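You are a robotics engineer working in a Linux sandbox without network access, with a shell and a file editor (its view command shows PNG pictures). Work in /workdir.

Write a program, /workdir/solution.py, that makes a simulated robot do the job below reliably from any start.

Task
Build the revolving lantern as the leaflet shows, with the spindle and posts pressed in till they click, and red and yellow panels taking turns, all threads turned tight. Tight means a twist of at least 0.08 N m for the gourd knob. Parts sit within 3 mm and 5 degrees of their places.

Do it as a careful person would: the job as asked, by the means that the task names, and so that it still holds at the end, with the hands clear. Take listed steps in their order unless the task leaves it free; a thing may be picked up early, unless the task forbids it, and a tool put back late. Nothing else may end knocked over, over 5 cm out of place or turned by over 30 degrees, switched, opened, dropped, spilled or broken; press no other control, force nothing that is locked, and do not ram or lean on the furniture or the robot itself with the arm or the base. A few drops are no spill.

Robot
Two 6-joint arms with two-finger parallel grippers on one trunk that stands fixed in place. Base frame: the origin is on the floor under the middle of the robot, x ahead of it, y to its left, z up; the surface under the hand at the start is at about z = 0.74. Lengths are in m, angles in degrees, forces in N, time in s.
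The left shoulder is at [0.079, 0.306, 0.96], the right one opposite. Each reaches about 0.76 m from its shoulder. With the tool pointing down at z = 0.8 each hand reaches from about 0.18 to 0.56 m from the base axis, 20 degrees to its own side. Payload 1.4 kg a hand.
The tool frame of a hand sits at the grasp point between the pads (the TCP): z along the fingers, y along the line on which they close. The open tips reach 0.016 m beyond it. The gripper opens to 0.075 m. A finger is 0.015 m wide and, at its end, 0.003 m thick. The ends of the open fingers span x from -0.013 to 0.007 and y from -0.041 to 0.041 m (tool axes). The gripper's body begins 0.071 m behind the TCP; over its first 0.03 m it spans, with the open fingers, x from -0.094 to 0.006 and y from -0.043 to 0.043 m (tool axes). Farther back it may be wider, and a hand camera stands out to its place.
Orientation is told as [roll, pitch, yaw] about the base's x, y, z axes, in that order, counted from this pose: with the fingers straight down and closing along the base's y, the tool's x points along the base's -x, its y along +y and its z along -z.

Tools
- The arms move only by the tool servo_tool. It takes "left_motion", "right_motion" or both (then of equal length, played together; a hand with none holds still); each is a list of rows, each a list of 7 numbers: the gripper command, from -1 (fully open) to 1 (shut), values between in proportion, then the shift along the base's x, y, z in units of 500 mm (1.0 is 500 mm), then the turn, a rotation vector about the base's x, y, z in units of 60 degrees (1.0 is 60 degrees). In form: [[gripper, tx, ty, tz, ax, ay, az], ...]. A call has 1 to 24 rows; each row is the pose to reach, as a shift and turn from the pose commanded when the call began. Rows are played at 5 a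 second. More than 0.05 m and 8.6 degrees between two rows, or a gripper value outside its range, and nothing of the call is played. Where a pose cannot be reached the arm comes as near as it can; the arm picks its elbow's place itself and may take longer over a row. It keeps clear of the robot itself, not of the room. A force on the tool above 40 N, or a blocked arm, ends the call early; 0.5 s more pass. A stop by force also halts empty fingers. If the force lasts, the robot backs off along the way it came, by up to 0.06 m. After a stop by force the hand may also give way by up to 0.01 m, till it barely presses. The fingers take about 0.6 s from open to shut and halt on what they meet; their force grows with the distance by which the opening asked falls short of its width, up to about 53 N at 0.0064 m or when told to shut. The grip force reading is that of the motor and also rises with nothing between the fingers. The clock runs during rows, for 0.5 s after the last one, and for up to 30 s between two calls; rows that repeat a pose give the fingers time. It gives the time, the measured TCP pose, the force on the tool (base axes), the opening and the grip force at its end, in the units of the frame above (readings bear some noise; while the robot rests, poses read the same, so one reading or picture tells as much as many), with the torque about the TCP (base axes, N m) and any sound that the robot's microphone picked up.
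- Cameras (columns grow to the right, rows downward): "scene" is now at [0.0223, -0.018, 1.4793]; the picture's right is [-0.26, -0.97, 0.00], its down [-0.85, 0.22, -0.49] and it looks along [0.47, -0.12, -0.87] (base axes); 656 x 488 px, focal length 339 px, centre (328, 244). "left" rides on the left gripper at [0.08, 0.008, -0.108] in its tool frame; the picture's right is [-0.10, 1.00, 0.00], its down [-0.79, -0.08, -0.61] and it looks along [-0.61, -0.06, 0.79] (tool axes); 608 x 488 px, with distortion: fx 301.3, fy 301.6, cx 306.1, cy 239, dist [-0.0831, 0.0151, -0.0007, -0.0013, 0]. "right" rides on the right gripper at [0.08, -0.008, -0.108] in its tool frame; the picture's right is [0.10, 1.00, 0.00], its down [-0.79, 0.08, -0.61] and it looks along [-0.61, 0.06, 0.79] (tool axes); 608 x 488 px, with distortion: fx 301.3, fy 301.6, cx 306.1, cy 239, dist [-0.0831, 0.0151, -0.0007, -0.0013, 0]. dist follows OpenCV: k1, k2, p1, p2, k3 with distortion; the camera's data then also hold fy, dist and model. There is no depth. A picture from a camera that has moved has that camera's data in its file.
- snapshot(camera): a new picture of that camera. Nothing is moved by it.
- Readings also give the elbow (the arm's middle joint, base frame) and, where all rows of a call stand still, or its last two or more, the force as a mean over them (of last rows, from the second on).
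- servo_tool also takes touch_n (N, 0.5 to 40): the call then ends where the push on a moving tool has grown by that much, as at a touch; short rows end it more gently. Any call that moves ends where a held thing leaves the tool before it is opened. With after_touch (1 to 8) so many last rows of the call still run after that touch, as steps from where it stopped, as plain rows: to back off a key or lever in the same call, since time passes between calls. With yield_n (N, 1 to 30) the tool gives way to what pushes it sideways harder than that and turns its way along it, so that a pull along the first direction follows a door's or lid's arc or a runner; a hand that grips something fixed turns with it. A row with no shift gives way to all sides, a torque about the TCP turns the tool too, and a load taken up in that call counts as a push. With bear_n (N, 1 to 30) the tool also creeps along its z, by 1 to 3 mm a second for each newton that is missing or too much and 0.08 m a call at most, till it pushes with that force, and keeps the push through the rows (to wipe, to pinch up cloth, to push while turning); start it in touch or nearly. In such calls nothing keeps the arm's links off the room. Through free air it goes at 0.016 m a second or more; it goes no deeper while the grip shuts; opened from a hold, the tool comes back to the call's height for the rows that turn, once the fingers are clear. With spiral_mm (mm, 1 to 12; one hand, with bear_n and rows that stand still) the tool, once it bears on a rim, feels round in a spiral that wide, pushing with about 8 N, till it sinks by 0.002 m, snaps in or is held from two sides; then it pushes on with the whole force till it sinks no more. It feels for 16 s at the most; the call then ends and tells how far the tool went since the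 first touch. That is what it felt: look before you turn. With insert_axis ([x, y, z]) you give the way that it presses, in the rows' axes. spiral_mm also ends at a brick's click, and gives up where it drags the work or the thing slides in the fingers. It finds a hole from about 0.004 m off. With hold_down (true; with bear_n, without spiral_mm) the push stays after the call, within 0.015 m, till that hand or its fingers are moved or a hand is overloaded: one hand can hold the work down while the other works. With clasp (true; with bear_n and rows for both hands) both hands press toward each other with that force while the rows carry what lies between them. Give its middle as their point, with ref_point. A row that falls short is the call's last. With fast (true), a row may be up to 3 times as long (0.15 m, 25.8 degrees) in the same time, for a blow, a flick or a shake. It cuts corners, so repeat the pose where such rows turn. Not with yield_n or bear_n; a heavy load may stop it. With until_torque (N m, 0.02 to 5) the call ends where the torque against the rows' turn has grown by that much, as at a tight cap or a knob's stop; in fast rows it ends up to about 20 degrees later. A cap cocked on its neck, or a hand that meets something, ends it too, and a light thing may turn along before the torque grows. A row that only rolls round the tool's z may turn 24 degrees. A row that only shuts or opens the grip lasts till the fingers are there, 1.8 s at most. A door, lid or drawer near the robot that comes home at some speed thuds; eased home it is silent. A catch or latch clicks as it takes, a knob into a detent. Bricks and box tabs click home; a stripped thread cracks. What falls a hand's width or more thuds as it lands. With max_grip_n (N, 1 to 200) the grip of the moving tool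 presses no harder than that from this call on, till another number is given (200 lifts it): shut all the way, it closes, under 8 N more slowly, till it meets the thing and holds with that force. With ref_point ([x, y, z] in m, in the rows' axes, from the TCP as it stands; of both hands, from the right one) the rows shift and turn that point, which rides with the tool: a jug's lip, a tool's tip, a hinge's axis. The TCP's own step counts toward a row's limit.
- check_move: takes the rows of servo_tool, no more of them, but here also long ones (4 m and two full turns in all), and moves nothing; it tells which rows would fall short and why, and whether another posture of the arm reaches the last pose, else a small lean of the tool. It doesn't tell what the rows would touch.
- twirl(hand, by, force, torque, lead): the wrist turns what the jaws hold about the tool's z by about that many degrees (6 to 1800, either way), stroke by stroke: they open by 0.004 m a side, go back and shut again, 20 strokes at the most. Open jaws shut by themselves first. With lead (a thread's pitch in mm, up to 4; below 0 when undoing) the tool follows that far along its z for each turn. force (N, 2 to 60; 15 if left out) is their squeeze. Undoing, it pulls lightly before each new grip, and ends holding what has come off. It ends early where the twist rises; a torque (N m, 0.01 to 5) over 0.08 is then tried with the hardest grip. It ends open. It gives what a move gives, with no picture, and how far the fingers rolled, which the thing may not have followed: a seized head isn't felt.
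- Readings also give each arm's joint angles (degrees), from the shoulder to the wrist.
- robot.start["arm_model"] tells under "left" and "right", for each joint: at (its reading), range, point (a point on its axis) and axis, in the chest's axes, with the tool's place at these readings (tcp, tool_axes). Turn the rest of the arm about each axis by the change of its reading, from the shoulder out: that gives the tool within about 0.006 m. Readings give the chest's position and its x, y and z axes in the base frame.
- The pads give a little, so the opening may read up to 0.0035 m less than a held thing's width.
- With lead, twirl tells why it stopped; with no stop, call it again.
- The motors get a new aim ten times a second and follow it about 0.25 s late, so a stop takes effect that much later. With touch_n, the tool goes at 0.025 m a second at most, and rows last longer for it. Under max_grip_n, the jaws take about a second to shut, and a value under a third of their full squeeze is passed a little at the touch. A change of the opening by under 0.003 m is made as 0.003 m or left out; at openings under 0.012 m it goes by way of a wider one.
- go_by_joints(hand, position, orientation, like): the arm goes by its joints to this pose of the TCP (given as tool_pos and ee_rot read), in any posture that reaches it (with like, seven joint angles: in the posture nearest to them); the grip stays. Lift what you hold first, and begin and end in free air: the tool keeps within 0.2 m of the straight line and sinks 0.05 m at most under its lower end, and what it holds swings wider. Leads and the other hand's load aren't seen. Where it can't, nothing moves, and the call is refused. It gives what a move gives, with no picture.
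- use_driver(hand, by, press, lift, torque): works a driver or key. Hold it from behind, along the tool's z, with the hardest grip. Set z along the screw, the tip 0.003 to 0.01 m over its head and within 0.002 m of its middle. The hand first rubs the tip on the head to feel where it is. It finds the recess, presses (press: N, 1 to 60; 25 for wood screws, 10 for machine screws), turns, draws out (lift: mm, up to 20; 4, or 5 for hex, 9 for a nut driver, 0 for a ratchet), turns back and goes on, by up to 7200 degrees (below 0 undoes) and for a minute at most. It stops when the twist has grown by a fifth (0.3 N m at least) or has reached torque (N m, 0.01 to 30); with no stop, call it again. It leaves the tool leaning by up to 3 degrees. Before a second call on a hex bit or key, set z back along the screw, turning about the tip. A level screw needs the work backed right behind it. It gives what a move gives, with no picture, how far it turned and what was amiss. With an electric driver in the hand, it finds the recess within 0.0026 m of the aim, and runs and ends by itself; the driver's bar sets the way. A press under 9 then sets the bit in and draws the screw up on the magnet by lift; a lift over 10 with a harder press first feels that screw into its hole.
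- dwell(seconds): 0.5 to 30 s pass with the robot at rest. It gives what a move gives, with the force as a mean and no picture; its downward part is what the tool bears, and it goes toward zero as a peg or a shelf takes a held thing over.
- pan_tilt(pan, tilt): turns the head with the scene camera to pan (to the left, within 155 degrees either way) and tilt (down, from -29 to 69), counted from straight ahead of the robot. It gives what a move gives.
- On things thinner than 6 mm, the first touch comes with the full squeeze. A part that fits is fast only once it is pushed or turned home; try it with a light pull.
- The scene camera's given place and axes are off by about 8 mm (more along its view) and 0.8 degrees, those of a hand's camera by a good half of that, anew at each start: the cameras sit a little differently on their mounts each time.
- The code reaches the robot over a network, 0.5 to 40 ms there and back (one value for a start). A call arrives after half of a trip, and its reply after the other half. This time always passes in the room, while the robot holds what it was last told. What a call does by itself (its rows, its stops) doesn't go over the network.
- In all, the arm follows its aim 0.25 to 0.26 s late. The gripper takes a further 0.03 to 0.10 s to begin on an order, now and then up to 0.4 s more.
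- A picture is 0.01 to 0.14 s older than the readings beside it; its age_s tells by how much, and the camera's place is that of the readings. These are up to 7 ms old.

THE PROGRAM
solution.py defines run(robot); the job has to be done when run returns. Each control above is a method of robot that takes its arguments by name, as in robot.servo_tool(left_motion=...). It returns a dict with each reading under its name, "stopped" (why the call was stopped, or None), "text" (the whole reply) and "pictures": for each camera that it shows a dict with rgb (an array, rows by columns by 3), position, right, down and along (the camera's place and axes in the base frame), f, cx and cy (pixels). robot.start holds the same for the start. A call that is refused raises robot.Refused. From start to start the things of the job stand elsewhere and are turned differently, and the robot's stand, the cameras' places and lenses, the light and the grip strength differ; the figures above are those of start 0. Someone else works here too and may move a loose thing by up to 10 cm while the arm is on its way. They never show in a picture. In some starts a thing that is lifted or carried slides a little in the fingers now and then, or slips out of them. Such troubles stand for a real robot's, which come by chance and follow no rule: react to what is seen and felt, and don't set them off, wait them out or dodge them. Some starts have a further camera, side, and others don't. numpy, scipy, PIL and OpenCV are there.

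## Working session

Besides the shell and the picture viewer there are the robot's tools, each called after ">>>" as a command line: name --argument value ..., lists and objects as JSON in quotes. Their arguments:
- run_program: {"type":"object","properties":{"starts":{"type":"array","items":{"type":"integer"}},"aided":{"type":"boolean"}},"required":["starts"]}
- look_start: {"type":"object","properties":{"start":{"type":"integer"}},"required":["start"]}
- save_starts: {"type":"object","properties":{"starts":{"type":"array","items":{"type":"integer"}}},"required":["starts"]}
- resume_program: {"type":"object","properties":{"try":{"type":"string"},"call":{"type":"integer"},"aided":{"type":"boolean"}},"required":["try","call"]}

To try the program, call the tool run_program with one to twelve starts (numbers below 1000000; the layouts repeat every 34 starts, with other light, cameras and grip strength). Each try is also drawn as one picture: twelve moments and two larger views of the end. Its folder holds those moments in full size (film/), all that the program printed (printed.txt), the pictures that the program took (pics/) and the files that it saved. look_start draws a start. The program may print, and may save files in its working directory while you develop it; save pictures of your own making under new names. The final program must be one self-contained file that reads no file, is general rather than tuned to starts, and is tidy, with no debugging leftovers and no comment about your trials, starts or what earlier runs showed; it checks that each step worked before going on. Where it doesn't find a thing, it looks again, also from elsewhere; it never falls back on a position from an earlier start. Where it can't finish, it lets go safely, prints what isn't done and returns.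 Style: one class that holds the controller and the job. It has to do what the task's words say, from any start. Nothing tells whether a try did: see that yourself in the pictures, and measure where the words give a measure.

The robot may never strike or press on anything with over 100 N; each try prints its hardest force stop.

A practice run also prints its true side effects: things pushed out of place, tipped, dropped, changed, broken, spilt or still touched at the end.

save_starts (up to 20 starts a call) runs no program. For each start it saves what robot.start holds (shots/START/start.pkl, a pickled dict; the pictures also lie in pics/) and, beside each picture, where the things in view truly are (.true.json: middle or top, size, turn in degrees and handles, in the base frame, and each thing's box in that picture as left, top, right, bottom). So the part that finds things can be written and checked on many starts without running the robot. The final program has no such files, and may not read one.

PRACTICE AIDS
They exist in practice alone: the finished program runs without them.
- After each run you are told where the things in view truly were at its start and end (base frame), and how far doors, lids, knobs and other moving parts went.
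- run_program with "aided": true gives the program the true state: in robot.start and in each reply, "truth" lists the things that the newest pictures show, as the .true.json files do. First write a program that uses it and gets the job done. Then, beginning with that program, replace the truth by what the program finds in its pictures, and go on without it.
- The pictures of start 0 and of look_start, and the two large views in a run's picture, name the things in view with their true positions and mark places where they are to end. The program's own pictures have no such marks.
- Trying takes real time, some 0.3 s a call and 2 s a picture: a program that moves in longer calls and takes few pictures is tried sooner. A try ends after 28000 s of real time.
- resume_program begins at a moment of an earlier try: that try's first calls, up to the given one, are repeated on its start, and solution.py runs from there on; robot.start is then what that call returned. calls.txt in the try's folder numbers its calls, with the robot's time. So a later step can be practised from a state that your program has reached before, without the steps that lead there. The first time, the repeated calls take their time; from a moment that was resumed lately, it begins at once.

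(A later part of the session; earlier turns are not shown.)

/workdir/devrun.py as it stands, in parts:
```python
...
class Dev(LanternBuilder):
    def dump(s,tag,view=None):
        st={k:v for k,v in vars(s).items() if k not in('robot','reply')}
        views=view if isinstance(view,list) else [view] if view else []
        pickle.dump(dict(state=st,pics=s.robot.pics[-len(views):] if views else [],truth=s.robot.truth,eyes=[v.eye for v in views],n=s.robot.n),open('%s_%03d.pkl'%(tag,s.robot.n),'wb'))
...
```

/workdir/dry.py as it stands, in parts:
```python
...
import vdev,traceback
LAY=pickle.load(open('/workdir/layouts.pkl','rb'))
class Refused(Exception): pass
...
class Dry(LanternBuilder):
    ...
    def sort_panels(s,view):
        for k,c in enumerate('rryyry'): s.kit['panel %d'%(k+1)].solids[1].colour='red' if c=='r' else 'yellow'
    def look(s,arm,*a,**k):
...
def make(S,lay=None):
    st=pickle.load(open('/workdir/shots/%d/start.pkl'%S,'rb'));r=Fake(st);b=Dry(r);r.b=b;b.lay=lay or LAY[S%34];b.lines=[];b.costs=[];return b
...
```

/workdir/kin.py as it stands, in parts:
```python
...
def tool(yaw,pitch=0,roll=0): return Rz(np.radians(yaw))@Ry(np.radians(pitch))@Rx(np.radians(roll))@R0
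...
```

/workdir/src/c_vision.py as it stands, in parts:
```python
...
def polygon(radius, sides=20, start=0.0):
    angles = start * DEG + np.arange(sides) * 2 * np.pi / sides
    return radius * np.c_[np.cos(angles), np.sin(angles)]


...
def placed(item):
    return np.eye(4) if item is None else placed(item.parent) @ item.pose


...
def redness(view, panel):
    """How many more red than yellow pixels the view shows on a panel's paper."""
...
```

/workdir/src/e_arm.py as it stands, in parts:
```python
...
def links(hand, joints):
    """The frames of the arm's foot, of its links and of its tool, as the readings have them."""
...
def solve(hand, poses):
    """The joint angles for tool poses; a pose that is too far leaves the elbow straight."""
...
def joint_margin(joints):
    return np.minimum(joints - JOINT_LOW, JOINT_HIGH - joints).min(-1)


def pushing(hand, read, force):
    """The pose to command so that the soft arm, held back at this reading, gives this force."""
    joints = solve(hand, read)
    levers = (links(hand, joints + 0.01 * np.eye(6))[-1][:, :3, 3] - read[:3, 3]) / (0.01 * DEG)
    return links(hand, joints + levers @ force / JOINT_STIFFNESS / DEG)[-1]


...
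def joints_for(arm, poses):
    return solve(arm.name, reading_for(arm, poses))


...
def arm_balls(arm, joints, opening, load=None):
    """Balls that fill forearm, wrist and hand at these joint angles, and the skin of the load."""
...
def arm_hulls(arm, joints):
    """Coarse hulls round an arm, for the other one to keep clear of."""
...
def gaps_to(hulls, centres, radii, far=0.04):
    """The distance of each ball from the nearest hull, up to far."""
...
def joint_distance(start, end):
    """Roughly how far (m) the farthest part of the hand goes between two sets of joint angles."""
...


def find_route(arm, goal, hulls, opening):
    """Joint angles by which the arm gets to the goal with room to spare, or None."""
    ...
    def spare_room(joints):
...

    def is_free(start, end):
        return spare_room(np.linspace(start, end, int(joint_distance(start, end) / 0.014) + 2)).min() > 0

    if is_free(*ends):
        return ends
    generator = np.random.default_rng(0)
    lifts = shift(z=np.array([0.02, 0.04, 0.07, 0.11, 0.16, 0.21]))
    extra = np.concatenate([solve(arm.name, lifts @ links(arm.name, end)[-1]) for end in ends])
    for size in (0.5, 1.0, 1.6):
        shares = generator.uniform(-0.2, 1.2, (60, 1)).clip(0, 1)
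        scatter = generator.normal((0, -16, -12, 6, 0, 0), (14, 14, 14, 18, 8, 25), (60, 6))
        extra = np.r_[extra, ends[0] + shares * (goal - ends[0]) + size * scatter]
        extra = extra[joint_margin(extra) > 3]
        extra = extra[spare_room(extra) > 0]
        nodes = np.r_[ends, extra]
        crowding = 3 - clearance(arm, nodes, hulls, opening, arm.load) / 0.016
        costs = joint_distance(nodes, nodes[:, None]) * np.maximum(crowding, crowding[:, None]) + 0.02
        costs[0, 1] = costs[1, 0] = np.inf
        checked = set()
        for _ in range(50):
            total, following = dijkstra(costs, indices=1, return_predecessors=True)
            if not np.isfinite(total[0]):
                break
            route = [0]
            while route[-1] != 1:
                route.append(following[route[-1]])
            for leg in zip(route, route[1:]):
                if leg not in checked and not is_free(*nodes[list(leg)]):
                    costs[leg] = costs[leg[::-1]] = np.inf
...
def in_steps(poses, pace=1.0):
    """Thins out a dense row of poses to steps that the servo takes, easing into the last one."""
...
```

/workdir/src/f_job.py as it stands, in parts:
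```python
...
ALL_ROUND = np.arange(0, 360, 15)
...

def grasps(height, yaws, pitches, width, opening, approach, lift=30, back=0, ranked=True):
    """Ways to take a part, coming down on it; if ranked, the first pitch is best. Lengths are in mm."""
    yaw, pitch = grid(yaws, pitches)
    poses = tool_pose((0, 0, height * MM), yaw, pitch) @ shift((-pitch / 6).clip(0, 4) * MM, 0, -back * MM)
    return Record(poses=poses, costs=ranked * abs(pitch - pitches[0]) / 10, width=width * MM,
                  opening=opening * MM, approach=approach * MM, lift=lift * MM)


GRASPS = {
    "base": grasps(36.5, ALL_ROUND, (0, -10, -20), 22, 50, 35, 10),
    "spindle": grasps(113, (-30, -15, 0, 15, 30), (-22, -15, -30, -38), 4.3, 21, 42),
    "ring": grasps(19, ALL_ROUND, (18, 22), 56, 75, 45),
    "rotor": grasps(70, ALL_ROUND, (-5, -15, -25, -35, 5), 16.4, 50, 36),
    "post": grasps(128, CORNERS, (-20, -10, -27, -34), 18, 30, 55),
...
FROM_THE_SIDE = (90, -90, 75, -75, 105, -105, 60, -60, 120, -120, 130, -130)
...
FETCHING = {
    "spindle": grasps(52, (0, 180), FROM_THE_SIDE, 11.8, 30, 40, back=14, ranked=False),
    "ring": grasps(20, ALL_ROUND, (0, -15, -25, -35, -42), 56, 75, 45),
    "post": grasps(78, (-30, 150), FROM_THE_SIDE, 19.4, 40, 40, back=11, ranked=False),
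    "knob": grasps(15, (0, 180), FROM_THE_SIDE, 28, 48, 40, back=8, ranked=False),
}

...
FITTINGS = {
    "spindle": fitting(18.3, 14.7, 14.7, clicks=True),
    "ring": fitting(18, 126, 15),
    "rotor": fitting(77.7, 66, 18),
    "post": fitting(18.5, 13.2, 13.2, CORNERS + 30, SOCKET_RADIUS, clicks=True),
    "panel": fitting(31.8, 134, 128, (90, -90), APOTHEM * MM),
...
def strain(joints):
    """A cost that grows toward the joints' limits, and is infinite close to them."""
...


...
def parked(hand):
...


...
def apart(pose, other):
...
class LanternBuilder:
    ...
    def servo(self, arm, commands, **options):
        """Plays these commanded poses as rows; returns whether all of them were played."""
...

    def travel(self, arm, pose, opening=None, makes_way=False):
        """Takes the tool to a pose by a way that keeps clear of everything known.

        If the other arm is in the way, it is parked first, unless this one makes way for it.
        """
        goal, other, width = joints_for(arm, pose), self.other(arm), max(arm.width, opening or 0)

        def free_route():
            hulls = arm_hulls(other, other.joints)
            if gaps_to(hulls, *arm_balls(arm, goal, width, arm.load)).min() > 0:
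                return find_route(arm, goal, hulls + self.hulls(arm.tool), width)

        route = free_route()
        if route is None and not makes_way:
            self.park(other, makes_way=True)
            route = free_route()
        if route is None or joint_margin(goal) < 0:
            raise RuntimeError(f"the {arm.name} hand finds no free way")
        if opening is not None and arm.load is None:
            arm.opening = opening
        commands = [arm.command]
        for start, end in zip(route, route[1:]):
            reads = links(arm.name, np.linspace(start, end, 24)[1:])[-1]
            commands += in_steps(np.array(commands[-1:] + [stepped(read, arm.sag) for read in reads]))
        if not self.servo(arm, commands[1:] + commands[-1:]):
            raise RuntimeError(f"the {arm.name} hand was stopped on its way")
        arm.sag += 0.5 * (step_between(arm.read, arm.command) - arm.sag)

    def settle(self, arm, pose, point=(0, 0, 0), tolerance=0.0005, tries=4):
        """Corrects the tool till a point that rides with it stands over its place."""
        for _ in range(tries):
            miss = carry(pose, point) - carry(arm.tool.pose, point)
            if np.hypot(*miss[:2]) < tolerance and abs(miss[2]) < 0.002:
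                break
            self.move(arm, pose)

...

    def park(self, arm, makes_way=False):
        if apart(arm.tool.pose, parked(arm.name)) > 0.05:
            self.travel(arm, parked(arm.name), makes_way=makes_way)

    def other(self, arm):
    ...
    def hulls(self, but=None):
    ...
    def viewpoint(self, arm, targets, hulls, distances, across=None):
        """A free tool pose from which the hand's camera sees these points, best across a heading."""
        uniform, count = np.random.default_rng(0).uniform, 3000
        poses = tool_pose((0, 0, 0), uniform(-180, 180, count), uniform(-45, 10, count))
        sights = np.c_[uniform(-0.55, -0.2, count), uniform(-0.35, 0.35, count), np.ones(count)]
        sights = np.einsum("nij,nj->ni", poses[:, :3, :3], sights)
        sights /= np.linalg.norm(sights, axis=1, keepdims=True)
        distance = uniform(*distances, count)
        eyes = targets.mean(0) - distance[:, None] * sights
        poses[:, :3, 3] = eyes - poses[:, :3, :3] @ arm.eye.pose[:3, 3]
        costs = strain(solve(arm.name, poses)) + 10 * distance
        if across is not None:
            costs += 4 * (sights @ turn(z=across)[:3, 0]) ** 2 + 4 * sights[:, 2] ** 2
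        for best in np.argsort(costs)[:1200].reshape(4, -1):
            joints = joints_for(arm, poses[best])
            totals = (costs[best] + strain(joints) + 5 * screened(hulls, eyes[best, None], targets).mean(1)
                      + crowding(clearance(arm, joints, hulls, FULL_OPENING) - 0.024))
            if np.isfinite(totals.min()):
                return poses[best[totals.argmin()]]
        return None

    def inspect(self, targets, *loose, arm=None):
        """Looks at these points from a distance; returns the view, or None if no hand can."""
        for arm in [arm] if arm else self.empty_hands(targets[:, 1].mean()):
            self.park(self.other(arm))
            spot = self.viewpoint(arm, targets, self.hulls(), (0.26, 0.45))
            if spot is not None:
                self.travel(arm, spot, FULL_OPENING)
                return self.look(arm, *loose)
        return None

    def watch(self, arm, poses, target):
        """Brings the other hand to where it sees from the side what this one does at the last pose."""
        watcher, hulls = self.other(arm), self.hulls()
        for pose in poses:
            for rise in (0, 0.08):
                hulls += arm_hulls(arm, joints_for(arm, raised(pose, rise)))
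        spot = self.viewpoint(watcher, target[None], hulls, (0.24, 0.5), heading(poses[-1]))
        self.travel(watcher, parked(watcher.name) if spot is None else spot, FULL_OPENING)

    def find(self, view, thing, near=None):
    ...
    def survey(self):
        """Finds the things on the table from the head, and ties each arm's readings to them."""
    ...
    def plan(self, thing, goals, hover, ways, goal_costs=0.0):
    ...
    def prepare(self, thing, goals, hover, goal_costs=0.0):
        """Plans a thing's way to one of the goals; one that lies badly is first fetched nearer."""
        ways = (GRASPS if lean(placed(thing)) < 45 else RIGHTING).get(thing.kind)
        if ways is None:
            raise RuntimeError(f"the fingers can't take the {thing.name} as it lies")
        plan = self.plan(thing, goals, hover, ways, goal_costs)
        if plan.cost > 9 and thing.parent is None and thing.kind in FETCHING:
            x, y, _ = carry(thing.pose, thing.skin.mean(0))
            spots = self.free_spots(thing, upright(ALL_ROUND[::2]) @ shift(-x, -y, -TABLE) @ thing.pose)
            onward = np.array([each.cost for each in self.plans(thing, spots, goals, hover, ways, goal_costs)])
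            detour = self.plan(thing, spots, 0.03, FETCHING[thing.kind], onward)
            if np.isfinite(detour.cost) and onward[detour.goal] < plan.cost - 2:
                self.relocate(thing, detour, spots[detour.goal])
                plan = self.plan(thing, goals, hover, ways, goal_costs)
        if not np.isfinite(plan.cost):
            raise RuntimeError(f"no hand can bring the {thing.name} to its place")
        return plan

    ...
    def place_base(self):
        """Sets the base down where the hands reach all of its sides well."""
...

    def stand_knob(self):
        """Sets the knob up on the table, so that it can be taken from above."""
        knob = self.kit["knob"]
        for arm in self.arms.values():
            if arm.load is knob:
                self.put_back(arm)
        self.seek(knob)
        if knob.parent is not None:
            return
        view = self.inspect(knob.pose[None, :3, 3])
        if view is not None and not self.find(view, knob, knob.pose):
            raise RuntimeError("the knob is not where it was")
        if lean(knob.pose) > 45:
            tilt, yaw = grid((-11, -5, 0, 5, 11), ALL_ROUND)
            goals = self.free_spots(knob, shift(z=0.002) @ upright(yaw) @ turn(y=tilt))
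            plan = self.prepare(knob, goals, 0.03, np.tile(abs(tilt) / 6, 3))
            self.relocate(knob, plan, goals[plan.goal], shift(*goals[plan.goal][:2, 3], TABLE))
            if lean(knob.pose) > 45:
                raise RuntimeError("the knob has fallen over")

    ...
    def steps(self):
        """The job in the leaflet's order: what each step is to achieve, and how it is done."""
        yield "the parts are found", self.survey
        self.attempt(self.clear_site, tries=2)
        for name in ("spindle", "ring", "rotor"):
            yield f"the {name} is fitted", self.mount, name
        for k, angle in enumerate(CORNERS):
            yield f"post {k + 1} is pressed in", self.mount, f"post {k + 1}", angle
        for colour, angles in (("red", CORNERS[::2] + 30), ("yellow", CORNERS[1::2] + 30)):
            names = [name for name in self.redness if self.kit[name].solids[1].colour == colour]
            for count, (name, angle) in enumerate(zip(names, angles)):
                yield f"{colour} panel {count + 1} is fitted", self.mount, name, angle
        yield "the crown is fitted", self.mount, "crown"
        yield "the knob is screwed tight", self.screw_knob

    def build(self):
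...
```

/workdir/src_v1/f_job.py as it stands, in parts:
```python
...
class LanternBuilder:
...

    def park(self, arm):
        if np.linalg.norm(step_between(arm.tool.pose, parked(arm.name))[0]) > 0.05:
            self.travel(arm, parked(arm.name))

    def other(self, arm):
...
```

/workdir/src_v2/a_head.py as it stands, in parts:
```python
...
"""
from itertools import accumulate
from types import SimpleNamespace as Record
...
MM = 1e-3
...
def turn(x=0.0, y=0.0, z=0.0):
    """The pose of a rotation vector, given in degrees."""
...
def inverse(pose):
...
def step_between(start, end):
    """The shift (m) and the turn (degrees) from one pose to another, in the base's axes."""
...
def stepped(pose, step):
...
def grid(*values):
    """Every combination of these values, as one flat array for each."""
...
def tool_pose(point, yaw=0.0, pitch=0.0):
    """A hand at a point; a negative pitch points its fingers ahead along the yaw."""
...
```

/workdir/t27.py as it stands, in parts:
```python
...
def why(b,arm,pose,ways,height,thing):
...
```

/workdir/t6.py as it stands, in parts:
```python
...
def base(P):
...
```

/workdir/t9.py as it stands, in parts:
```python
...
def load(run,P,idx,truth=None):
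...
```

```bash
cd /workdir; export OMP_NUM_THREADS=1; python3 - <<'EOF'
from vdev import *
L=pickle.load(open('layouts.pkl','rb'))
for S in L: L[S]['ring']=(L[S]['ring'][0]@turn(z=30),True,1)
pickle.dump(L,open('layouts.pkl','wb'))
p='src/e_arm.py';s=open(p).read()
s=s.replace('''def pushing(hand''','''def outreach(joints):
    """How far (m) the wrist stands out ahead of the shoulder."""
    frames = links("left", joints)
    return (inverse(frames[1]) @ frames[4])[..., 0, 3]


def pushing(hand''')
s=s.replace('''    for size in (0.5, 1.0, 1.6):
        shares = generator.uniform(-0.2, 1.2, (60, 1)).clip(0, 1)
        scatter = generator.normal((0, -16, -12, 6, 0, 0), (14, 14, 14, 18, 8, 25), (60, 6))
        extra = np.r_[extra, ends[0] + shares * (goal - ends[0]) + size * scatter]
        extra = extra[joint_margin(extra) > 3]
        extra = extra[spare_room(extra) > 0]
''','''    for size in (0.5, 1.0, 1.6):
        shares = generator.uniform(-0.2, 1.2, (50, 1)).clip(0, 1)
        scatter = generator.normal((0, -16, -12, 6, 0, 0), (14, 14, 14, 18, 8, 25), (50, 6))
        extra = np.r_[extra, ends[0] + shares * (goal - ends[0]) + size * scatter]
        extra = extra[(joint_margin(extra) > 3) & (outreach(extra) > 0.09) & (spare_room(extra) > 0)]
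''')
s=s.replace("        for _ in range(50):\n            total","        for _ in range(300):\n            total")
open(p,'w').write(s)
p='src/f_job.py';s=open(p).read()
s=s.replace('''        costs = strain(solve(arm.name, poses)) + 10 * distance
''','''        joints = solve(arm.name, poses)
        costs = (np.where(outreach(joints) > 0.1, strain(joints), np.inf) + 10 * distance
                 + 1.5 * joint_distance(arm.joints, joints))
''')
s=s.replace('''    "spindle": grasps(52, (0, 180), FROM_THE_SIDE, 11.8, 30, 40, back=14, ranked=False),
    "ring": grasps(20, ALL_ROUND, (0, -15, -25, -35, -42), 56, 75, 45),
    "post": grasps(78, (-30, 150), FROM_THE_SIDE, 19.4, 40, 40, back=11, ranked=False),
    "knob": grasps(15, (0, 180), FROM_THE_SIDE, 28, 48, 40, back=8, ranked=False),
''','''    "spindle": [grasps(52, (0, 180), FROM_THE_SIDE, 11.8, 30, 40, back=14, ranked=False)],
    "ring": [grasps(20, ALL_ROUND, (0, -15, -25, -35), 56, 75, 45)]
    + [grasps(25, range(0, 360, 8), (-20, 0, -30, -38, -44), 8.6, 24, 40, back=9, at=candle)
       for candle in polygon(19, 3)],
    "post": [grasps(78, (-30, 150), FROM_THE_SIDE, 19.4, 40, 40, back=11, ranked=False)],
    "knob": [grasps(15, (0, 180), FROM_THE_SIDE, 28, 48, 40, back=8, ranked=False)],
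''')
s=s.replace('''back=0, ranked=True):''','''back=0, at=(0, 0), ranked=True):''')
s=s.replace('''    poses = tool_pose((0, 0, height * MM), yaw, pitch) @ shift''','''    poses = tool_pose(np.r_[at, height] * MM, yaw, pitch) @ shift''')
s=s.replace('''            detour = self.plan(thing, spots, 0.03, FETCHING[thing.kind], onward)
''','''            detour = min((self.plan(thing, spots, 0.03, others, onward) for others in FETCHING[thing.kind]),
                         key=lambda each: each.cost)
''')
# panels
a=s.index('        for colour, angles in (("red"');b=s.index('        yield "the crown is fitted"')
s=s[:a]+'''        for name, angle in self.deal_panels():
            yield f"all {self.kit[name].solids[1].colour} panels are fitted", self.mount, name, angle
'''+s[b:]
s=s.replace('''    def stand_knob(self):''','''    def deal_panels(self):
        """The panels, the red ones first, each with the side of the lantern that suits it best."""
        names, way = sorted(self.redness, key=self.redness.get, reverse=True), FITTINGS["panel"]
        costs = np.array([[self.plan(self.kit[name], self.base.pose @ turn(z=angle) @ way.seats,
                                     way.clear + 0.018, GRASPS["panel"]).cost for angle in CORNERS + 30]
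                          for name in names]).clip(max=100)
        deals = [red + yellow for first in (0, 1) for red in permutations(range(first, 6, 2))
                 for yellow in permutations(range(1 - first, 6, 2))]
        best = min(deals, key=lambda sides: (costs[range(6), sides] ** 2).sum())
        return zip(names, CORNERS[list(best)] + 30)

    def stand_knob(self):''')
open(p,'w').write(s)
p='src/a_head.py';s=open(p).read()
s=s.replace("import accumulate","import accumulate, permutations");open(p,'w').write(s)
s=open('dry.py').read()
s=s.replace("='red' if c=='r' else 'yellow'","='red' if c=='r' else 'yellow';s.redness['panel %d'%(k+1)]=(c=='r')*100-k")
open('dry.py','w').write(s)
EOF
cat > alldry.sh <<'EOF'
export OMP_NUM_THREADS=1
python3 dry.py "range(0,17)" > d0.txt 2>&1 & python3 dry.py "range(17,34)" > d1.txt 2>&1; wait; cat d0.txt d1.txt | sed 's/The lantern is built/OK/; s/the job has stopped before//' | cut -c1-170
EOF
bash alldry.sh
```

```text
0 Not done:  post 5 is pressed in; the later s sim 235 cpu 25 calls 139 base [310. -70. -18.] ba:r1 ri:r8
      TROUBLE ('post 5', np.int64(240)) the right hand finds no free way ['enter', 'watch', 'watch', 'travel']
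      TROUBLE (namespace(name='left', tool=namespace(pose=array([[-0.696, -0.707,  0.123,  0.2  ],
       [-0.696,  0.707,  0.123,  0.53 ],
       [-0.174, -0.   , -0.985,  1.   ],
       [ 0.  
1 OK. sim 606 cpu 9 calls 340 base [320. -60. -18.] kn:r9 kn:r3 ba:r0 ri:r8 pa2:r4 pa3:r4 kn:r5
2 OK. sim 580 cpu 8 calls 330 base [320. -60.  42.] ba:r0 ri:r7 pa3:r4 kn:r4 kn:r5
      TROUBLE () no hand can bring the knob to its place ['stand_knob', 'prepare']
3 OK. sim 561 cpu 6 calls 316 base [305. -63. -14.] ri:r7 pa2:r4 kn:r6 kn:r4
4 OK. sim 592 cpu 7 calls 330 base [310. -60. -16.] kn:r4 ba:r1 ri:r8 pa3:r4 kn:r5
5 OK. sim 600 cpu 8 calls 338 base [320. -60. -18.] ba:r0 ri:r7 pa2:r4 pa3:r4 kn:r8 kn:r4 kn:r5
6 Not done:  post 5 is pressed in; the later s sim 238 cpu 23 calls 140 base [310. -70. -16.] ba:r0 ri:r7
      TROUBLE ('post 5', np.int64(240)) the right hand finds no free way ['enter', 'watch', 'watch', 'travel']
      TROUBLE (namespace(name='left', tool=namespace(pose=array([[-0.696, -0.707,  0.123,  0.2  ],
       [-0.696,  0.707,  0.123,  0.53 ],
       [-0.174,  0.   , -0.985,  1.   ],
       [ 0.  
7 OK. sim 593 cpu 7 calls 337 base [320. -60. -18.] ba:r0 ri:r8 pa2:r4 pa3:r4 kn:r7 kn:r3 kn:r5
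8 OK. sim 594 cpu 8 calls 337 base [310. -60. -17.] ba:r0 ri:r7 pa3:r4 kn:r7 kn:r3 kn:r5
9 OK. sim 576 cpu 8 calls 327 base [300. -70. -14.] ba:r1 ri:r7 pa3:r4 kn:r5 kn:r4
10 OK. sim 577 cpu 10 calls 327 base [310. -50. -15.] ba:r1 ri:r7 pa5:r4 pa4:r4 kn:r5 kn:r5
11 OK. sim 580 cpu 9 calls 328 base [320. -60. -18.] ba:r0 ri:r8 pa2:r4 pa3:r4 kn:r7 kn:r5
12 Not done:  post 6 is pressed in; the later s sim 237 cpu 3 calls 143 base [ 310. -110.  -22.] ba:r3 ri:r7
      TROUBLE ('post 6', np.int64(300)) no hand can bring the post 6 to its place ['fetch', 'prepare']
13 OK. sim 581 cpu 9 calls 327 base [310. -50. -18.] ba:r0 ri:r7 pa3:r5 kn:r4 kn:r5
14 OK. sim 582 cpu 9 calls 328 base [320. -60. -18.] ba:r1 ri:r9 pa2:r4 pa3:r4 kn:r4 kn:r5
15 Not done:  post 5 is pressed in; the later s sim 240 cpu 23 calls 140 base [300. -70. -16.] ba:r0 ri:r8
      TROUBLE ('post 5', np.int64(240)) the right hand finds no free way ['enter', 'watch', 'watch', 'travel']
      TROUBLE (namespace(name='left', tool=namespace(pose=array([[-0.696, -0.707,  0.123,  0.2  ],
       [-0.696,  0.707,  0.123,  0.53 ],
       [-0.174,  0.   , -0.985,  1.   ],
       [ 0.  
16 OK. sim 592 cpu 8 calls 336 base [320. -60. -18.] ba:r1 ri:r7 pa2:r4 pa3:r4 kn:r9 kn:r3 kn:r5
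17 OK. sim 618 cpu 11 calls 348 base [310. -50.  47.] ba:r1 ri:r7 ri:r7 pa3:r5 kn:r7 kn:r3 kn:r5
18 OK. sim 585 cpu 11 calls 336 base [300. -40. -13.] ba:r0 ri:r7 pa5:r4 pa4:r4 kn:r7 kn:r3 kn:r5
19 Not done:  post 6 is pressed in; the later s sim 240 cpu 3 calls 146 base [ 300. -110.  -24.] ba:r2 ri:r7
      TROUBLE ('post 6', np.int64(300)) no hand can bring the post 6 to its place ['fetch', 'prepare']
20 OK. sim 600 cpu 9 calls 339 base [310. -60. -17.] ba:r0 ri:r7 pa3:r4 kn:r6 kn:r3 kn:r5
      TROUBLE () no hand can bring the knob to its place ['stand_knob', 'prepare']
21 OK. sim 627 cpu 11 calls 350 base [300. -40. -13.] kn:r7 kn:r3 ba:l0 ri:r8 ri:r7 pa5:r4 pa4:r4 kn:r5
22 OK. sim 576 cpu 6 calls 326 base [310. -60. -17.] ba:r1 ri:r7 pa3:r4 kn:r3 kn:r5
23 OK. sim 596 cpu 7 calls 338 base [320. -60. -18.] ba:r0 ri:r8 ri:r7 pa3:r4 kn:r4 kn:r5
24 OK. sim 598 cpu 8 calls 337 base [310. -60. -17.] ba:r0 ri:r10 ri:r7 pa3:r4 kn:r4 kn:r5
25 OK. sim 586 cpu 7 calls 336 base [300. -50. -14.] ba:r0 ri:r7 pa5:r4 kn:r8 kn:r3 kn:r5
26 OK. sim 607 cpu 8 calls 346 base [320. -60. -18.] ba:r1 ri:r7 ri:r7 pa5:r4 pa4:r4 kn:r7 kn:r4 kn:r5
27 OK. sim 599 cpu 8 calls 338 base [320. -60. -18.] ba:r0 ri:r7 pa2:r4 pa3:r4 kn:r9 kn:r3 kn:r5
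28 OK. sim 595 cpu 8 calls 338 base [320. -60. -19.] ba:r0 ri:r7 pa3:r5 kn:r8 kn:r4 kn:r5
29 OK. sim 601 cpu 9 calls 339 base [310. -60. -15.] ba:r1 ri:r8 pa3:r4 kn:r7 kn:r3 kn:r5
30 OK. sim 615 cpu 12 calls 341 base [300. -40. -12.] ba:l1 ri:r11 ri:r7 pa5:r4 pa6:r4 kn:r3 kn:r5
31 OK. sim 583 cpu 8 calls 335 base [320. -60. -19.] ba:r1 ri:r8 pa5:r5 kn:r7 kn:r4 kn:r5
32 OK. sim 601 cpu 9 calls 339 base [300. -70.  46.] kn:r8 kn:r3 ba:l0 ri:r8 pa3:r4 kn:r4
33 OK. sim 577 cpu 10 calls 327 base [300. -40.  48.] ba:r1 ri:r7 pa5:r4 pa4:r4 kn:r4 kn:r5
```

```bash
cd /workdir; export OMP_NUM_THREADS=1; python3 t29.py "0,6" 2>&1 | cut -c1-200 | uniq; cat > t30.py <<'EOF'
from t27 import *
for S in(12,19):
    b=make(S);b.survey();b.place_base()
    for k in range(5): t=b.kit['post %d'%(k+1)];t.parent=b.base;t.pose=turn(z=60*k)@FITTINGS['post'].seats[0]
    t=b.kit['post 6'];print(S,'pick')
    for a in b.arms.values(): why(b,a,placed(t),GRASPS['post'],.055,t)
    print('place')
    why(b,b.arms['left'],placed(b.base)@turn(z=300)@FITTINGS['post'].seats[0],GRASPS['post'],.055,t)
    x,y=grid(np.arange(.29,.36,.01),np.arange(-.12,-.04,.01));print((gaps_to(b.hulls(b.base),np.c_[x,y,0*x+.76],.118)*1000).round().reshape(-1,8))
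EOF
python3 t30.py | grep -v "left [0-9]* \[ 4[56]"
```

```text
0
   right [126. -22. 136.  70. 133.  97.] [  36. -126.  932.   11.  -42.   29.] [('trunk', 25), ('base', 40), ('crown', 40)]
   right [-22. -13. 131.  64.  59. -93.] [ 264. -332.  916.   19.  -27.   69.] [('base', 40), ('crown', 40), ('rotor', 40)]
   right [126. -22. 136.  70. 133.  97.] [  36. -126.  932.   11.  -42.   29.] [('trunk', 25), ('base', 40), ('crown', 40)]
   right [-22. -13. 131.  64.  59. -93.] [ 264. -332.  916.   19.  -27.   69.] [('base', 40), ('crown', 40), ('rotor', 40)]
Trouble: the right hand finds no free way.
6
   right [127. -22. 137.  71. 133.  99.] [  34. -129.  932.   11.  -42.   29.] [('trunk', 28), ('base', 40), ('crown', 40)]
   right [-23. -12. 131.  64.  59. -94.] [ 265. -335.  915.   19.  -27.   69.] [('base', 40), ('crown', 40), ('rotor', 40)]
   right [127. -22. 137.  71. 133.  99.] [  34. -129.  932.   11.  -42.   29.] [('trunk', 28), ('base', 40), ('crown', 40)]
   right [-23. -12. 131.  64.  59. -94.] [ 265. -335.  915.   19.  -27.   69.] [('base', 40), ('crown', 40), ('rotor', 40)]
Trouble: the right hand finds no free way.
12 pick
   left 0 [457. 250. 873.] yaw 0 margin 41 (j3) room 40.0 base
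   left 1 [458. 250. 874.] yaw 0 margin 25 (j3) room 40.0 base
   left 2 [456. 250. 872.] yaw 0 margin 51 (j3) room 40.0 base
   left 3 [457. 250. 872.] yaw 0 margin 56 (j2) room 40.0 base
   left 4 [458. 247. 873.] yaw 60 margin 25 (j3) room 40.0 base
   left 5 [459. 249. 874.] yaw 60 margin 19 (j3) room 40.0 base
   left 6 [458. 247. 872.] yaw 60 margin 28 (j3) room 40.0 base
   left 7 [458. 247. 872.] yaw 60 margin 31 (j3) room 40.0 base
   left 16 [462. 253. 873.] yaw -120 margin 1 (j5) room 40.0 base
   left 17 [461. 251. 874.] yaw -120 margin 7 (j5) room 40.0 base
   left 18 [462. 253. 872.] yaw -120 margin -3 (j5) room 40.0 base
   left 20 [458. 253. 873.] yaw -60 margin 30 (j3) room 40.0 base
   left 21 [459. 251. 874.] yaw -60 margin 22 (j3) room 40.0 base
   left 22 [458. 253. 872.] yaw -60 margin 36 (j3) room 40.0 base
   left 23 [458. 253. 872.] yaw -60 margin 42 (j3) room 40.0 base
place
   left 3 [ 321. -197.  884.] yaw -52 margin 26 (j2) room -9.6 post 4
[[ 17.   7.  -2. -12. -22. -32. -42. -51.]
 [ 19.   9.  -1. -10. -20. -29. -39. -48.]
 [ 21.  12.   2.  -7. -17. -26. -35. -44.]
 [ 24.  15.   6.  -4. -13. -21. -30. -38.]
 [ 28.  19.  10.   1.  -8. -16. -24. -32.]
 [ 27.  21.  14.   6.  -2. -10. -18. -25.]
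 [ 19.  13.   7.   1.  -4.  -8. -13. -18.]
 [ 12.   5.  -1.  -7. -12. -17. -22. -27.]]
19 pick
   left 0 [457. 250. 873.] yaw 0 margin 41 (j3) room 40.0 base
   left 1 [458. 250. 874.] yaw 0 margin 25 (j3) room 40.0 base
   left 2 [456. 250. 872.] yaw 0 margin 51 (j3) room 40.0 base
   left 3 [457. 250. 872.] yaw 0 margin 56 (j2) room 40.0 base
   left 4 [458. 247. 873.] yaw 60 margin 25 (j3) room 40.0 base
   left 5 [459. 249. 874.] yaw 60 margin 19 (j3) room 40.0 base
   left 6 [458. 247. 872.] yaw 60 margin 28 (j3) room 40.0 base
   left 7 [458. 247. 872.] yaw 60 margin 31 (j3) room 40.0 base
   left 16 [462. 253. 873.] yaw -120 margin 1 (j5) room 40.0 base
   left 17 [461. 251. 874.] yaw -120 margin 7 (j5) room 40.0 base
   left 18 [462. 253. 872.] yaw -120 margin -3 (j5) room 40.0 base
   left 20 [458. 253. 873.] yaw -60 margin 30 (j3) room 40.0 base
   left 21 [459. 251. 874.] yaw -60 margin 22 (j3) room 40.0 base
   left 22 [458. 253. 872.] yaw -60 margin 36 (j3) room 40.0 base
   left 23 [458. 253. 872.] yaw -60 margin 42 (j3) room 40.0 base
place
   left 2 [ 307. -197.  885.] yaw -54 margin 3 (j2) room 9.1 post 4
   left 3 [ 307. -197.  884.] yaw -54 margin 30 (j2) room -9.6 post 4
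[[ 17.  17.  11.   1.  -8. -18. -27. -36.]
 [ 26.  19.   9.  -1. -11. -20. -30. -40.]
 [ 27.  18.   8.  -2. -12. -22. -32. -42.]
 [ 27.  17.   7.  -3. -13. -23. -33. -43.]
 [ 27.  17.   7.  -3. -13. -23. -33. -43.]
 [ 27.  18.   8.  -2. -12. -22. -32. -42.]
 [ 19.  13.   7.  -1. -11. -20. -30. -40.]
 [ 12.   5.  -1.  -7. -12. -18. -27. -36.]]
```

```bash
cd /workdir; export OMP_NUM_THREADS=1; python3 - <<'EOF'
p='src/f_job.py';s=open(p).read()
a=s.index('    def travel(self');b=s.index('    def settle(self')
s=s[:a]+'''    def free_route(self, arm, pose, opening):
        """Joint angles by which the arm gets to a pose, clear of everything known; or None."""
        goal, other, width = joints_for(arm, pose), self.other(arm), max(arm.width, opening)
        hulls = arm_hulls(other, other.joints)
        if joint_margin(goal) < 0 or gaps_to(hulls, *arm_balls(arm, goal, width, arm.load)).min() <= 0:
            return None
        return find_route(arm, goal, hulls + self.hulls(arm.tool), width)

    def try_travel(self, arm, pose, opening=0.0):
        """Takes the tool to a pose, opening empty fingers on the way; False if no way is free."""
        route = self.free_route(arm, pose, opening)
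        if route is None:
            return False
        if opening and arm.load is None:
            arm.opening = opening
        commands = [arm.command]
        for start, end in zip(route, route[1:]):
            reads = links(arm.name, np.linspace(start, end, 24)[1:])[-1]
            commands += in_steps(np.array(commands[-1:] + [stepped(read, arm.sag) for read in reads]))
        if not self.servo(arm, commands[1:] + commands[-1:]):
            raise RuntimeError(f"the {arm.name} hand was stopped on its way")
        arm.sag += 0.5 * (step_between(arm.read, arm.command) - arm.sag)
        return True

    def travel(self, arm, pose, opening=0.0):
        """Takes the tool to a pose; if the other arm is in the way, that one is parked first."""
        other = self.other(arm)
        if not (self.try_travel(arm, pose, opening)
                or self.try_travel(other, parked(other.name)) and self.try_travel(arm, pose, opening)):
            raise RuntimeError(f"the {arm.name} hand finds no free way")

'''+s[b:]
s=s.replace('''    def park(self, arm, makes_way=False):
        if apart(arm.tool.pose, parked(arm.name)) > 0.05:
            self.travel(arm, parked(arm.name), makes_way=makes_way)
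''','''    def park(self, arm):
        if apart(arm.tool.pose, parked(arm.name)) > 0.05:
            self.travel(arm, parked(arm.name))
''')
s=s.replace('''        self.travel(watcher, parked(watcher.name) if spot is None else spot, FULL_OPENING)
''','''        if spot is None or not self.try_travel(watcher, spot, FULL_OPENING):
            self.park(watcher)
''')
s=s.replace('''            if spot is not None:
                self.travel(arm, spot, FULL_OPENING)
                return''','''            if spot is not None and self.try_travel(arm, spot, FULL_OPENING):
                return''')
s=s.replace('''        costs = (np.where(outreach(joints) > 0.1, strain(joints), np.inf) + 10 * distance
                 + 1.5 * joint_distance(arm.joints, joints))
''','''        costs = strain(joints) + 10 * distance + joint_distance(arm.joints, joints)
        costs[(outreach(joints) < 0.1) | (poses[:, 0, 3] < 0.13)] = np.inf
''')
s=s.replace('''        for k, angle in enumerate(CORNERS):
''','''        for k, angle in enumerate(sorted(CORNERS, key=lambda angle: (self.base.pose @ turn(z=angle))[1, 0])):
''')
open(p,'w').write(s)
EOF
bash alldry.sh
```

```text
0 OK. sim 569 cpu 8 calls 325 base [310. -70. -18.] ba:r1 ri:r8 pa1:r4 kn:r5 kn:r4
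1 OK. sim 603 cpu 9 calls 340 base [320. -60. -18.] kn:r9 kn:r3 ba:r0 ri:r8 pa2:r4 pa3:r4 kn:r5
2 OK. sim 576 cpu 8 calls 330 base [320. -60.  42.] ba:r0 ri:r7 pa3:r4 kn:r4 kn:r5
      TROUBLE () no hand can bring the knob to its place ['stand_knob', 'prepare']
3 OK. sim 566 cpu 10 calls 317 base [305. -63. -14.] ri:r7 pa2:r4 kn:r6 kn:r4
4 OK. sim 584 cpu 12 calls 329 base [310. -60. -16.] kn:r4 ba:r1 ri:r8 pa3:r4 kn:r5
5 OK. sim 594 cpu 8 calls 338 base [320. -60. -18.] ba:r0 ri:r7 pa2:r4 pa3:r4 kn:r8 kn:r4 kn:r5
6 OK. sim 585 cpu 8 calls 336 base [310. -70. -16.] ba:r0 ri:r7 pa3:r4 kn:r7 kn:r3 kn:r4
      no watcher for crown
7 OK. sim 594 cpu 7 calls 338 base [320. -60. -18.] ba:r0 ri:r8 pa2:r4 pa3:r4 kn:r7 kn:r3 kn:r5
8 OK. sim 590 cpu 7 calls 337 base [310. -60. -17.] ba:r0 ri:r7 pa3:r4 kn:r7 kn:r3 kn:r5
9 OK. sim 575 cpu 10 calls 327 base [300. -70. -14.] ba:r1 ri:r7 pa3:r4 kn:r5 kn:r4
10 OK. sim 573 cpu 12 calls 327 base [310. -50. -15.] ba:r1 ri:r7 pa5:r4 pa4:r4 kn:r5 kn:r5
11 OK. sim 575 cpu 7 calls 328 base [320. -60. -18.] ba:r0 ri:r8 pa2:r4 pa3:r4 kn:r7 kn:r5
12 OK. sim 574 cpu 6 calls 325 base [ 310. -110.  -22.] ba:r3 ri:r7 kn:r4 kn:r4
      no watcher for crown
13 OK. sim 568 cpu 7 calls 326 base [310. -50. -18.] ba:r0 ri:r7 pa3:r5 kn:r4 kn:r5
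14 OK. sim 570 cpu 8 calls 327 base [320. -60. -18.] ba:r1 ri:r9 pa2:r4 pa3:r4 kn:r4 kn:r5
15 OK. sim 580 cpu 11 calls 328 base [300. -70. -16.] ba:r0 ri:r8 kn:r4 kn:r4
16 OK. sim 580 cpu 8 calls 335 base [320. -60. -18.] ba:r1 ri:r7 pa2:r4 pa3:r4 kn:r9 kn:r3 kn:r5
17 OK. sim 616 cpu 14 calls 348 base [310. -50.  47.] ba:r1 ri:r7 ri:r7 pa3:r5 kn:r7 kn:r3 kn:r5
18 OK. sim 580 cpu 13 calls 335 base [300. -40. -13.] ba:r0 ri:r7 pa5:r4 pa4:r4 kn:r7 kn:r3 kn:r5
19 OK. sim 580 cpu 8 calls 329 base [ 300. -110.  -24.] ba:r2 ri:r7 kn:r4 kn:r4
      no watcher for crown
20 OK. sim 597 cpu 8 calls 339 base [310. -60. -17.] ba:r0 ri:r7 pa3:r4 kn:r6 kn:r3 kn:r5
      TROUBLE () no hand can bring the knob to its place ['stand_knob', 'prepare']
21 OK. sim 620 cpu 13 calls 349 base [300. -40. -13.] kn:r7 kn:r3 ba:l0 ri:r8 ri:r7 pa5:r4 pa4:r4 kn:r5
22 OK. sim 564 cpu 7 calls 325 base [310. -60. -17.] ba:r1 ri:r7 pa3:r4 kn:r3 kn:r5
23 OK. sim 594 cpu 8 calls 338 base [320. -60. -18.] ba:r0 ri:r8 ri:r7 pa3:r4 kn:r4 kn:r5
24 OK. sim 587 cpu 7 calls 336 base [310. -60. -17.] ba:r0 ri:r10 ri:r7 pa3:r4 kn:r4 kn:r5
25 OK. sim 578 cpu 10 calls 335 base [300. -50. -14.] ba:r0 ri:r7 pa5:r4 kn:r8 kn:r3 kn:r5
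26 OK. sim 602 cpu 8 calls 346 base [320. -60. -18.] ba:r1 ri:r7 ri:r7 pa5:r4 pa4:r4 kn:r7 kn:r4 kn:r5
27 OK. sim 596 cpu 8 calls 338 base [320. -60. -18.] ba:r0 ri:r7 pa2:r4 pa3:r4 kn:r9 kn:r3 kn:r5
28 OK. sim 593 cpu 6 calls 338 base [320. -60. -19.] ba:r0 ri:r7 pa3:r5 kn:r8 kn:r4 kn:r5
29 OK. sim 605 cpu 10 calls 340 base [310. -60. -15.] ba:r1 ri:r8 pa3:r4 kn:r7 kn:r3 kn:r5
30 OK. sim 607 cpu 10 calls 340 base [300. -40. -12.] ba:l1 ri:r11 ri:r7 pa5:r4 pa6:r4 kn:r3 kn:r5
31 OK. sim 580 cpu 8 calls 335 base [320. -60. -19.] ba:r1 ri:r8 pa5:r5 kn:r7 kn:r4 kn:r5
32 OK. sim 603 cpu 11 calls 340 base [300. -70.  46.] kn:r8 kn:r3 ba:l0 ri:r8 pa3:r4 kn:r4
33 OK. sim 567 cpu 9 calls 326 base [300. -40.  48.] ba:r1 ri:r7 pa5:r4 pa4:r4 kn:r4 kn:r5
```

```bash
cd /workdir; du -sh runs/014* runs/018* runs; df -h /workdir | tail -1; ls -la runs/014*/ | head -12; ls runs/014*/pics | wc -l; cat > solution.py <<'EOF'
exec(open('/workdir/devrun.py').read())
@guarded
def run(robot):
    Dev.make(robot).build()
EOF
```

```text
89M	runs/014_start5
98M	runs/018_start5
459M	runs
/dev/vda        252G  2.5G   79G   4% /
total 69724
drwxr-xr-x  4 agent agent    4096 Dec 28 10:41 .
drwxr-xr-x 22 agent agent    4096 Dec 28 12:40 ..
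-rw-r--r--  1 agent agent    6418 Jan  1  1970 calls.txt
drwxr-xr-x  2 agent agent    4096 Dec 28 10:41 film
-rw-r--r--  1 agent agent 1346731 Jan  1  1970 film.png
-rw-r--r--  1 agent agent   23231 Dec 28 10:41 log.txt
-rw-r--r--  1 agent agent  398001 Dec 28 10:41 mark_panel_1_295.pkl
-rw-r--r--  1 agent agent  413296 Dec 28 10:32 mark_post_2_162.pkl
-rw-r--r--  1 agent agent  413308 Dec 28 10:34 mark_post_3_191.pkl
-rw-r--r--  1 agent agent  413305 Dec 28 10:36 mark_post_4_220.pkl
-rw-r--r--  1 agent agent  413302 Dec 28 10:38 mark_post_5_245.pkl
98
```

>>> run_program --starts '[102,132]' --aided true

```text
start 102: the program ran to its end; ended at 640 s after 591 calls; force stops 0; side effects: none; picture: runs/023_start102/film.png
truly, at the start (base frame, m): lantern base middle [0.41, -0.15, 0.756], turned -90.0 degrees; candle ring middle [0.417, -0.639, 0.756], turned -79.0 degrees; paper rotor middle [0.289, -0.392, 0.778], turned -14.0 degrees; red lantern panel middle [0.51, -0.322, 0.81], turned 0.0 degrees; yellow lantern panel middle [0.51, -0.406, 0.81], turned 0.0 degrees; red lantern panel middle [0.51, -0.36, 0.81], turned 0.0 degrees; yellow lantern panel middle [0.51, -0.448, 0.81], turned 0.0 degrees; red lantern panel middle [0.51, -0.486, 0.81], turned 0.0 degrees; yellow lantern panel middle [0.51, -0.528, 0.81], turned 0.0 degrees; lantern crown middle [0.36, 0.175, 0.762], turned -82.0 degrees; lantern spindle middle [0.515, 0.01, 0.806], turned -90.0 degrees; grooved post middle [0.515, 0.25, 0.824], turned -90.0 degrees; grooved post middle [0.515, 0.21, 0.824], turned -90.0 degrees; grooved post middle [0.515, 0.17, 0.824], turned -90.0 degrees; grooved post middle [0.515, 0.13, 0.824], turned -90.0 degrees; grooved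 post middle [0.515, 0.09, 0.824], turned -90.0 degrees
truly, at the end (base frame, m): lantern base middle [0.311, -0.072, 0.756], turned -78.0 degrees; candle ring middle [0.31, -0.073, 0.775], turned -1.0 degrees; paper rotor middle [0.31, -0.072, 0.857], turned 43.0 degrees; red lantern panel middle [0.335, 0.002, 0.835], turned -18.0 degrees; yellow lantern panel middle [0.387, -0.056, 0.835], turned 102.0 degrees; red lantern panel middle [0.234, -0.088, 0.835], turned 102.0 degrees; yellow lantern panel middle [0.287, -0.147, 0.835], turned -18.0 degrees; red lantern panel middle [0.363, -0.13, 0.835], turned 42.0 degrees; yellow lantern panel middle [0.259, -0.014, 0.835], turned 42.0 degrees; lantern crown middle [0.31, -0.073, 0.923], turned -138.0 degrees; lantern spindle middle [0.311, -0.072, 0.822], turned -64.0 degrees; grooved post middle [0.292, 0.016, 0.837], turned -138.0 degrees; grooved post middle [0.377, -0.012, 0.837], turned -79.0 degrees; grooved post middle [0.225, -0.045, 0.837], turned -78.0 degrees; grooved post middle [0.396, -0.1, 0.837], turned -78.0 degrees; grooved post middle [0.244, -0.133, 0.837], turned -78.0 degrees
The lantern is built.

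start 132: the program ran to its end; ended at 673 s after 607 calls; force stops 0; side effects: none; picture: runs/023_start132/film.png
truly, at the start (base frame, m): lantern base middle [0.405, 0.058, 0.756], turned -163.0 degrees; candle ring middle [0.603, -0.225, 0.756], turned -29.0 degrees; paper rotor middle [0.326, -0.239, 0.778], turned 15.0 degrees; red lantern panel middle [0.51, -0.122, 0.81], turned 0.0 degrees; yellow lantern panel middle [0.51, -0.206, 0.81], turned 0.0 degrees; red lantern panel middle [0.51, -0.16, 0.81], turned 0.0 degrees; yellow lantern panel middle [0.51, -0.248, 0.81], turned 0.0 degrees; red lantern panel middle [0.51, -0.286, 0.81], turned 0.0 degrees; yellow lantern panel middle [0.51, -0.328, 0.81], turned 0.0 degrees; lantern crown middle [0.305, 0.329, 0.762], turned -91.0 degrees; lantern spindle middle [0.515, 0.21, 0.806], turned -90.0 degrees; grooved post middle [0.515, 0.45, 0.824], turned -90.0 degrees; grooved post middle [0.515, 0.41, 0.824], turned -90.0 degrees; grooved post middle [0.515, 0.37, 0.824], turned -90.0 degrees; grooved post middle [0.515, 0.33, 0.824], turned -90.0 degrees; grooved post middle [0.515, 0.29, 0.824], turned -90.0 degrees
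truly, at the end (base frame, m): lantern base middle [0.31, -0.036, 0.756], turned 167.0 degrees; candle ring middle [0.31, -0.036, 0.775], turned -150.0 degrees; paper rotor middle [0.31, -0.036, 0.857], turned 46.0 degrees; red lantern panel middle [0.367, -0.089, 0.835], turned 47.0 degrees; yellow lantern panel middle [0.253, 0.017, 0.835], turned 46.0 degrees; red lantern panel middle [0.235, -0.058, 0.835], turned 107.0 degrees; yellow lantern panel middle [0.292, -0.112, 0.835], turned -13.0 degrees; red lantern panel middle [0.327, 0.04, 0.835], turned -13.0 degrees; yellow lantern panel middle [0.384, -0.013, 0.835], turned 107.0 degrees; lantern crown middle [0.31, -0.036, 0.923], turned 167.0 degrees; lantern spindle middle [0.31, -0.036, 0.822], turned -148.0 degrees; grooved post middle [0.284, 0.05, 0.837], turned -133.0 degrees; grooved post middle [0.371, 0.029, 0.837], turned 167.0 degrees; grooved post middle [0.222, -0.016, 0.837], turned -73.0 degrees; grooved post middle [0.398, -0.057, 0.837], turned -134.0 degrees; grooved post middle [0.248, -0.102, 0.837], turned -73.0 degrees
Trouble: the ring is nowhere to be seen.
Trouble: the ring is nowhere to be seen.
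Trouble: the ring is not where it was.
Trouble: the knob is not where it was.
Trouble: the knob has slipped out of the fingers.
Trouble: no hand can bring the knob to its place.
Trouble: no hand can bring the knob to its place.
Trouble: no hand can bring the knob to its place.
Trouble: no hand can bring the knob to its place.
Not done: the job has stopped before the knob is screwed tight; the later steps are left, too.
```

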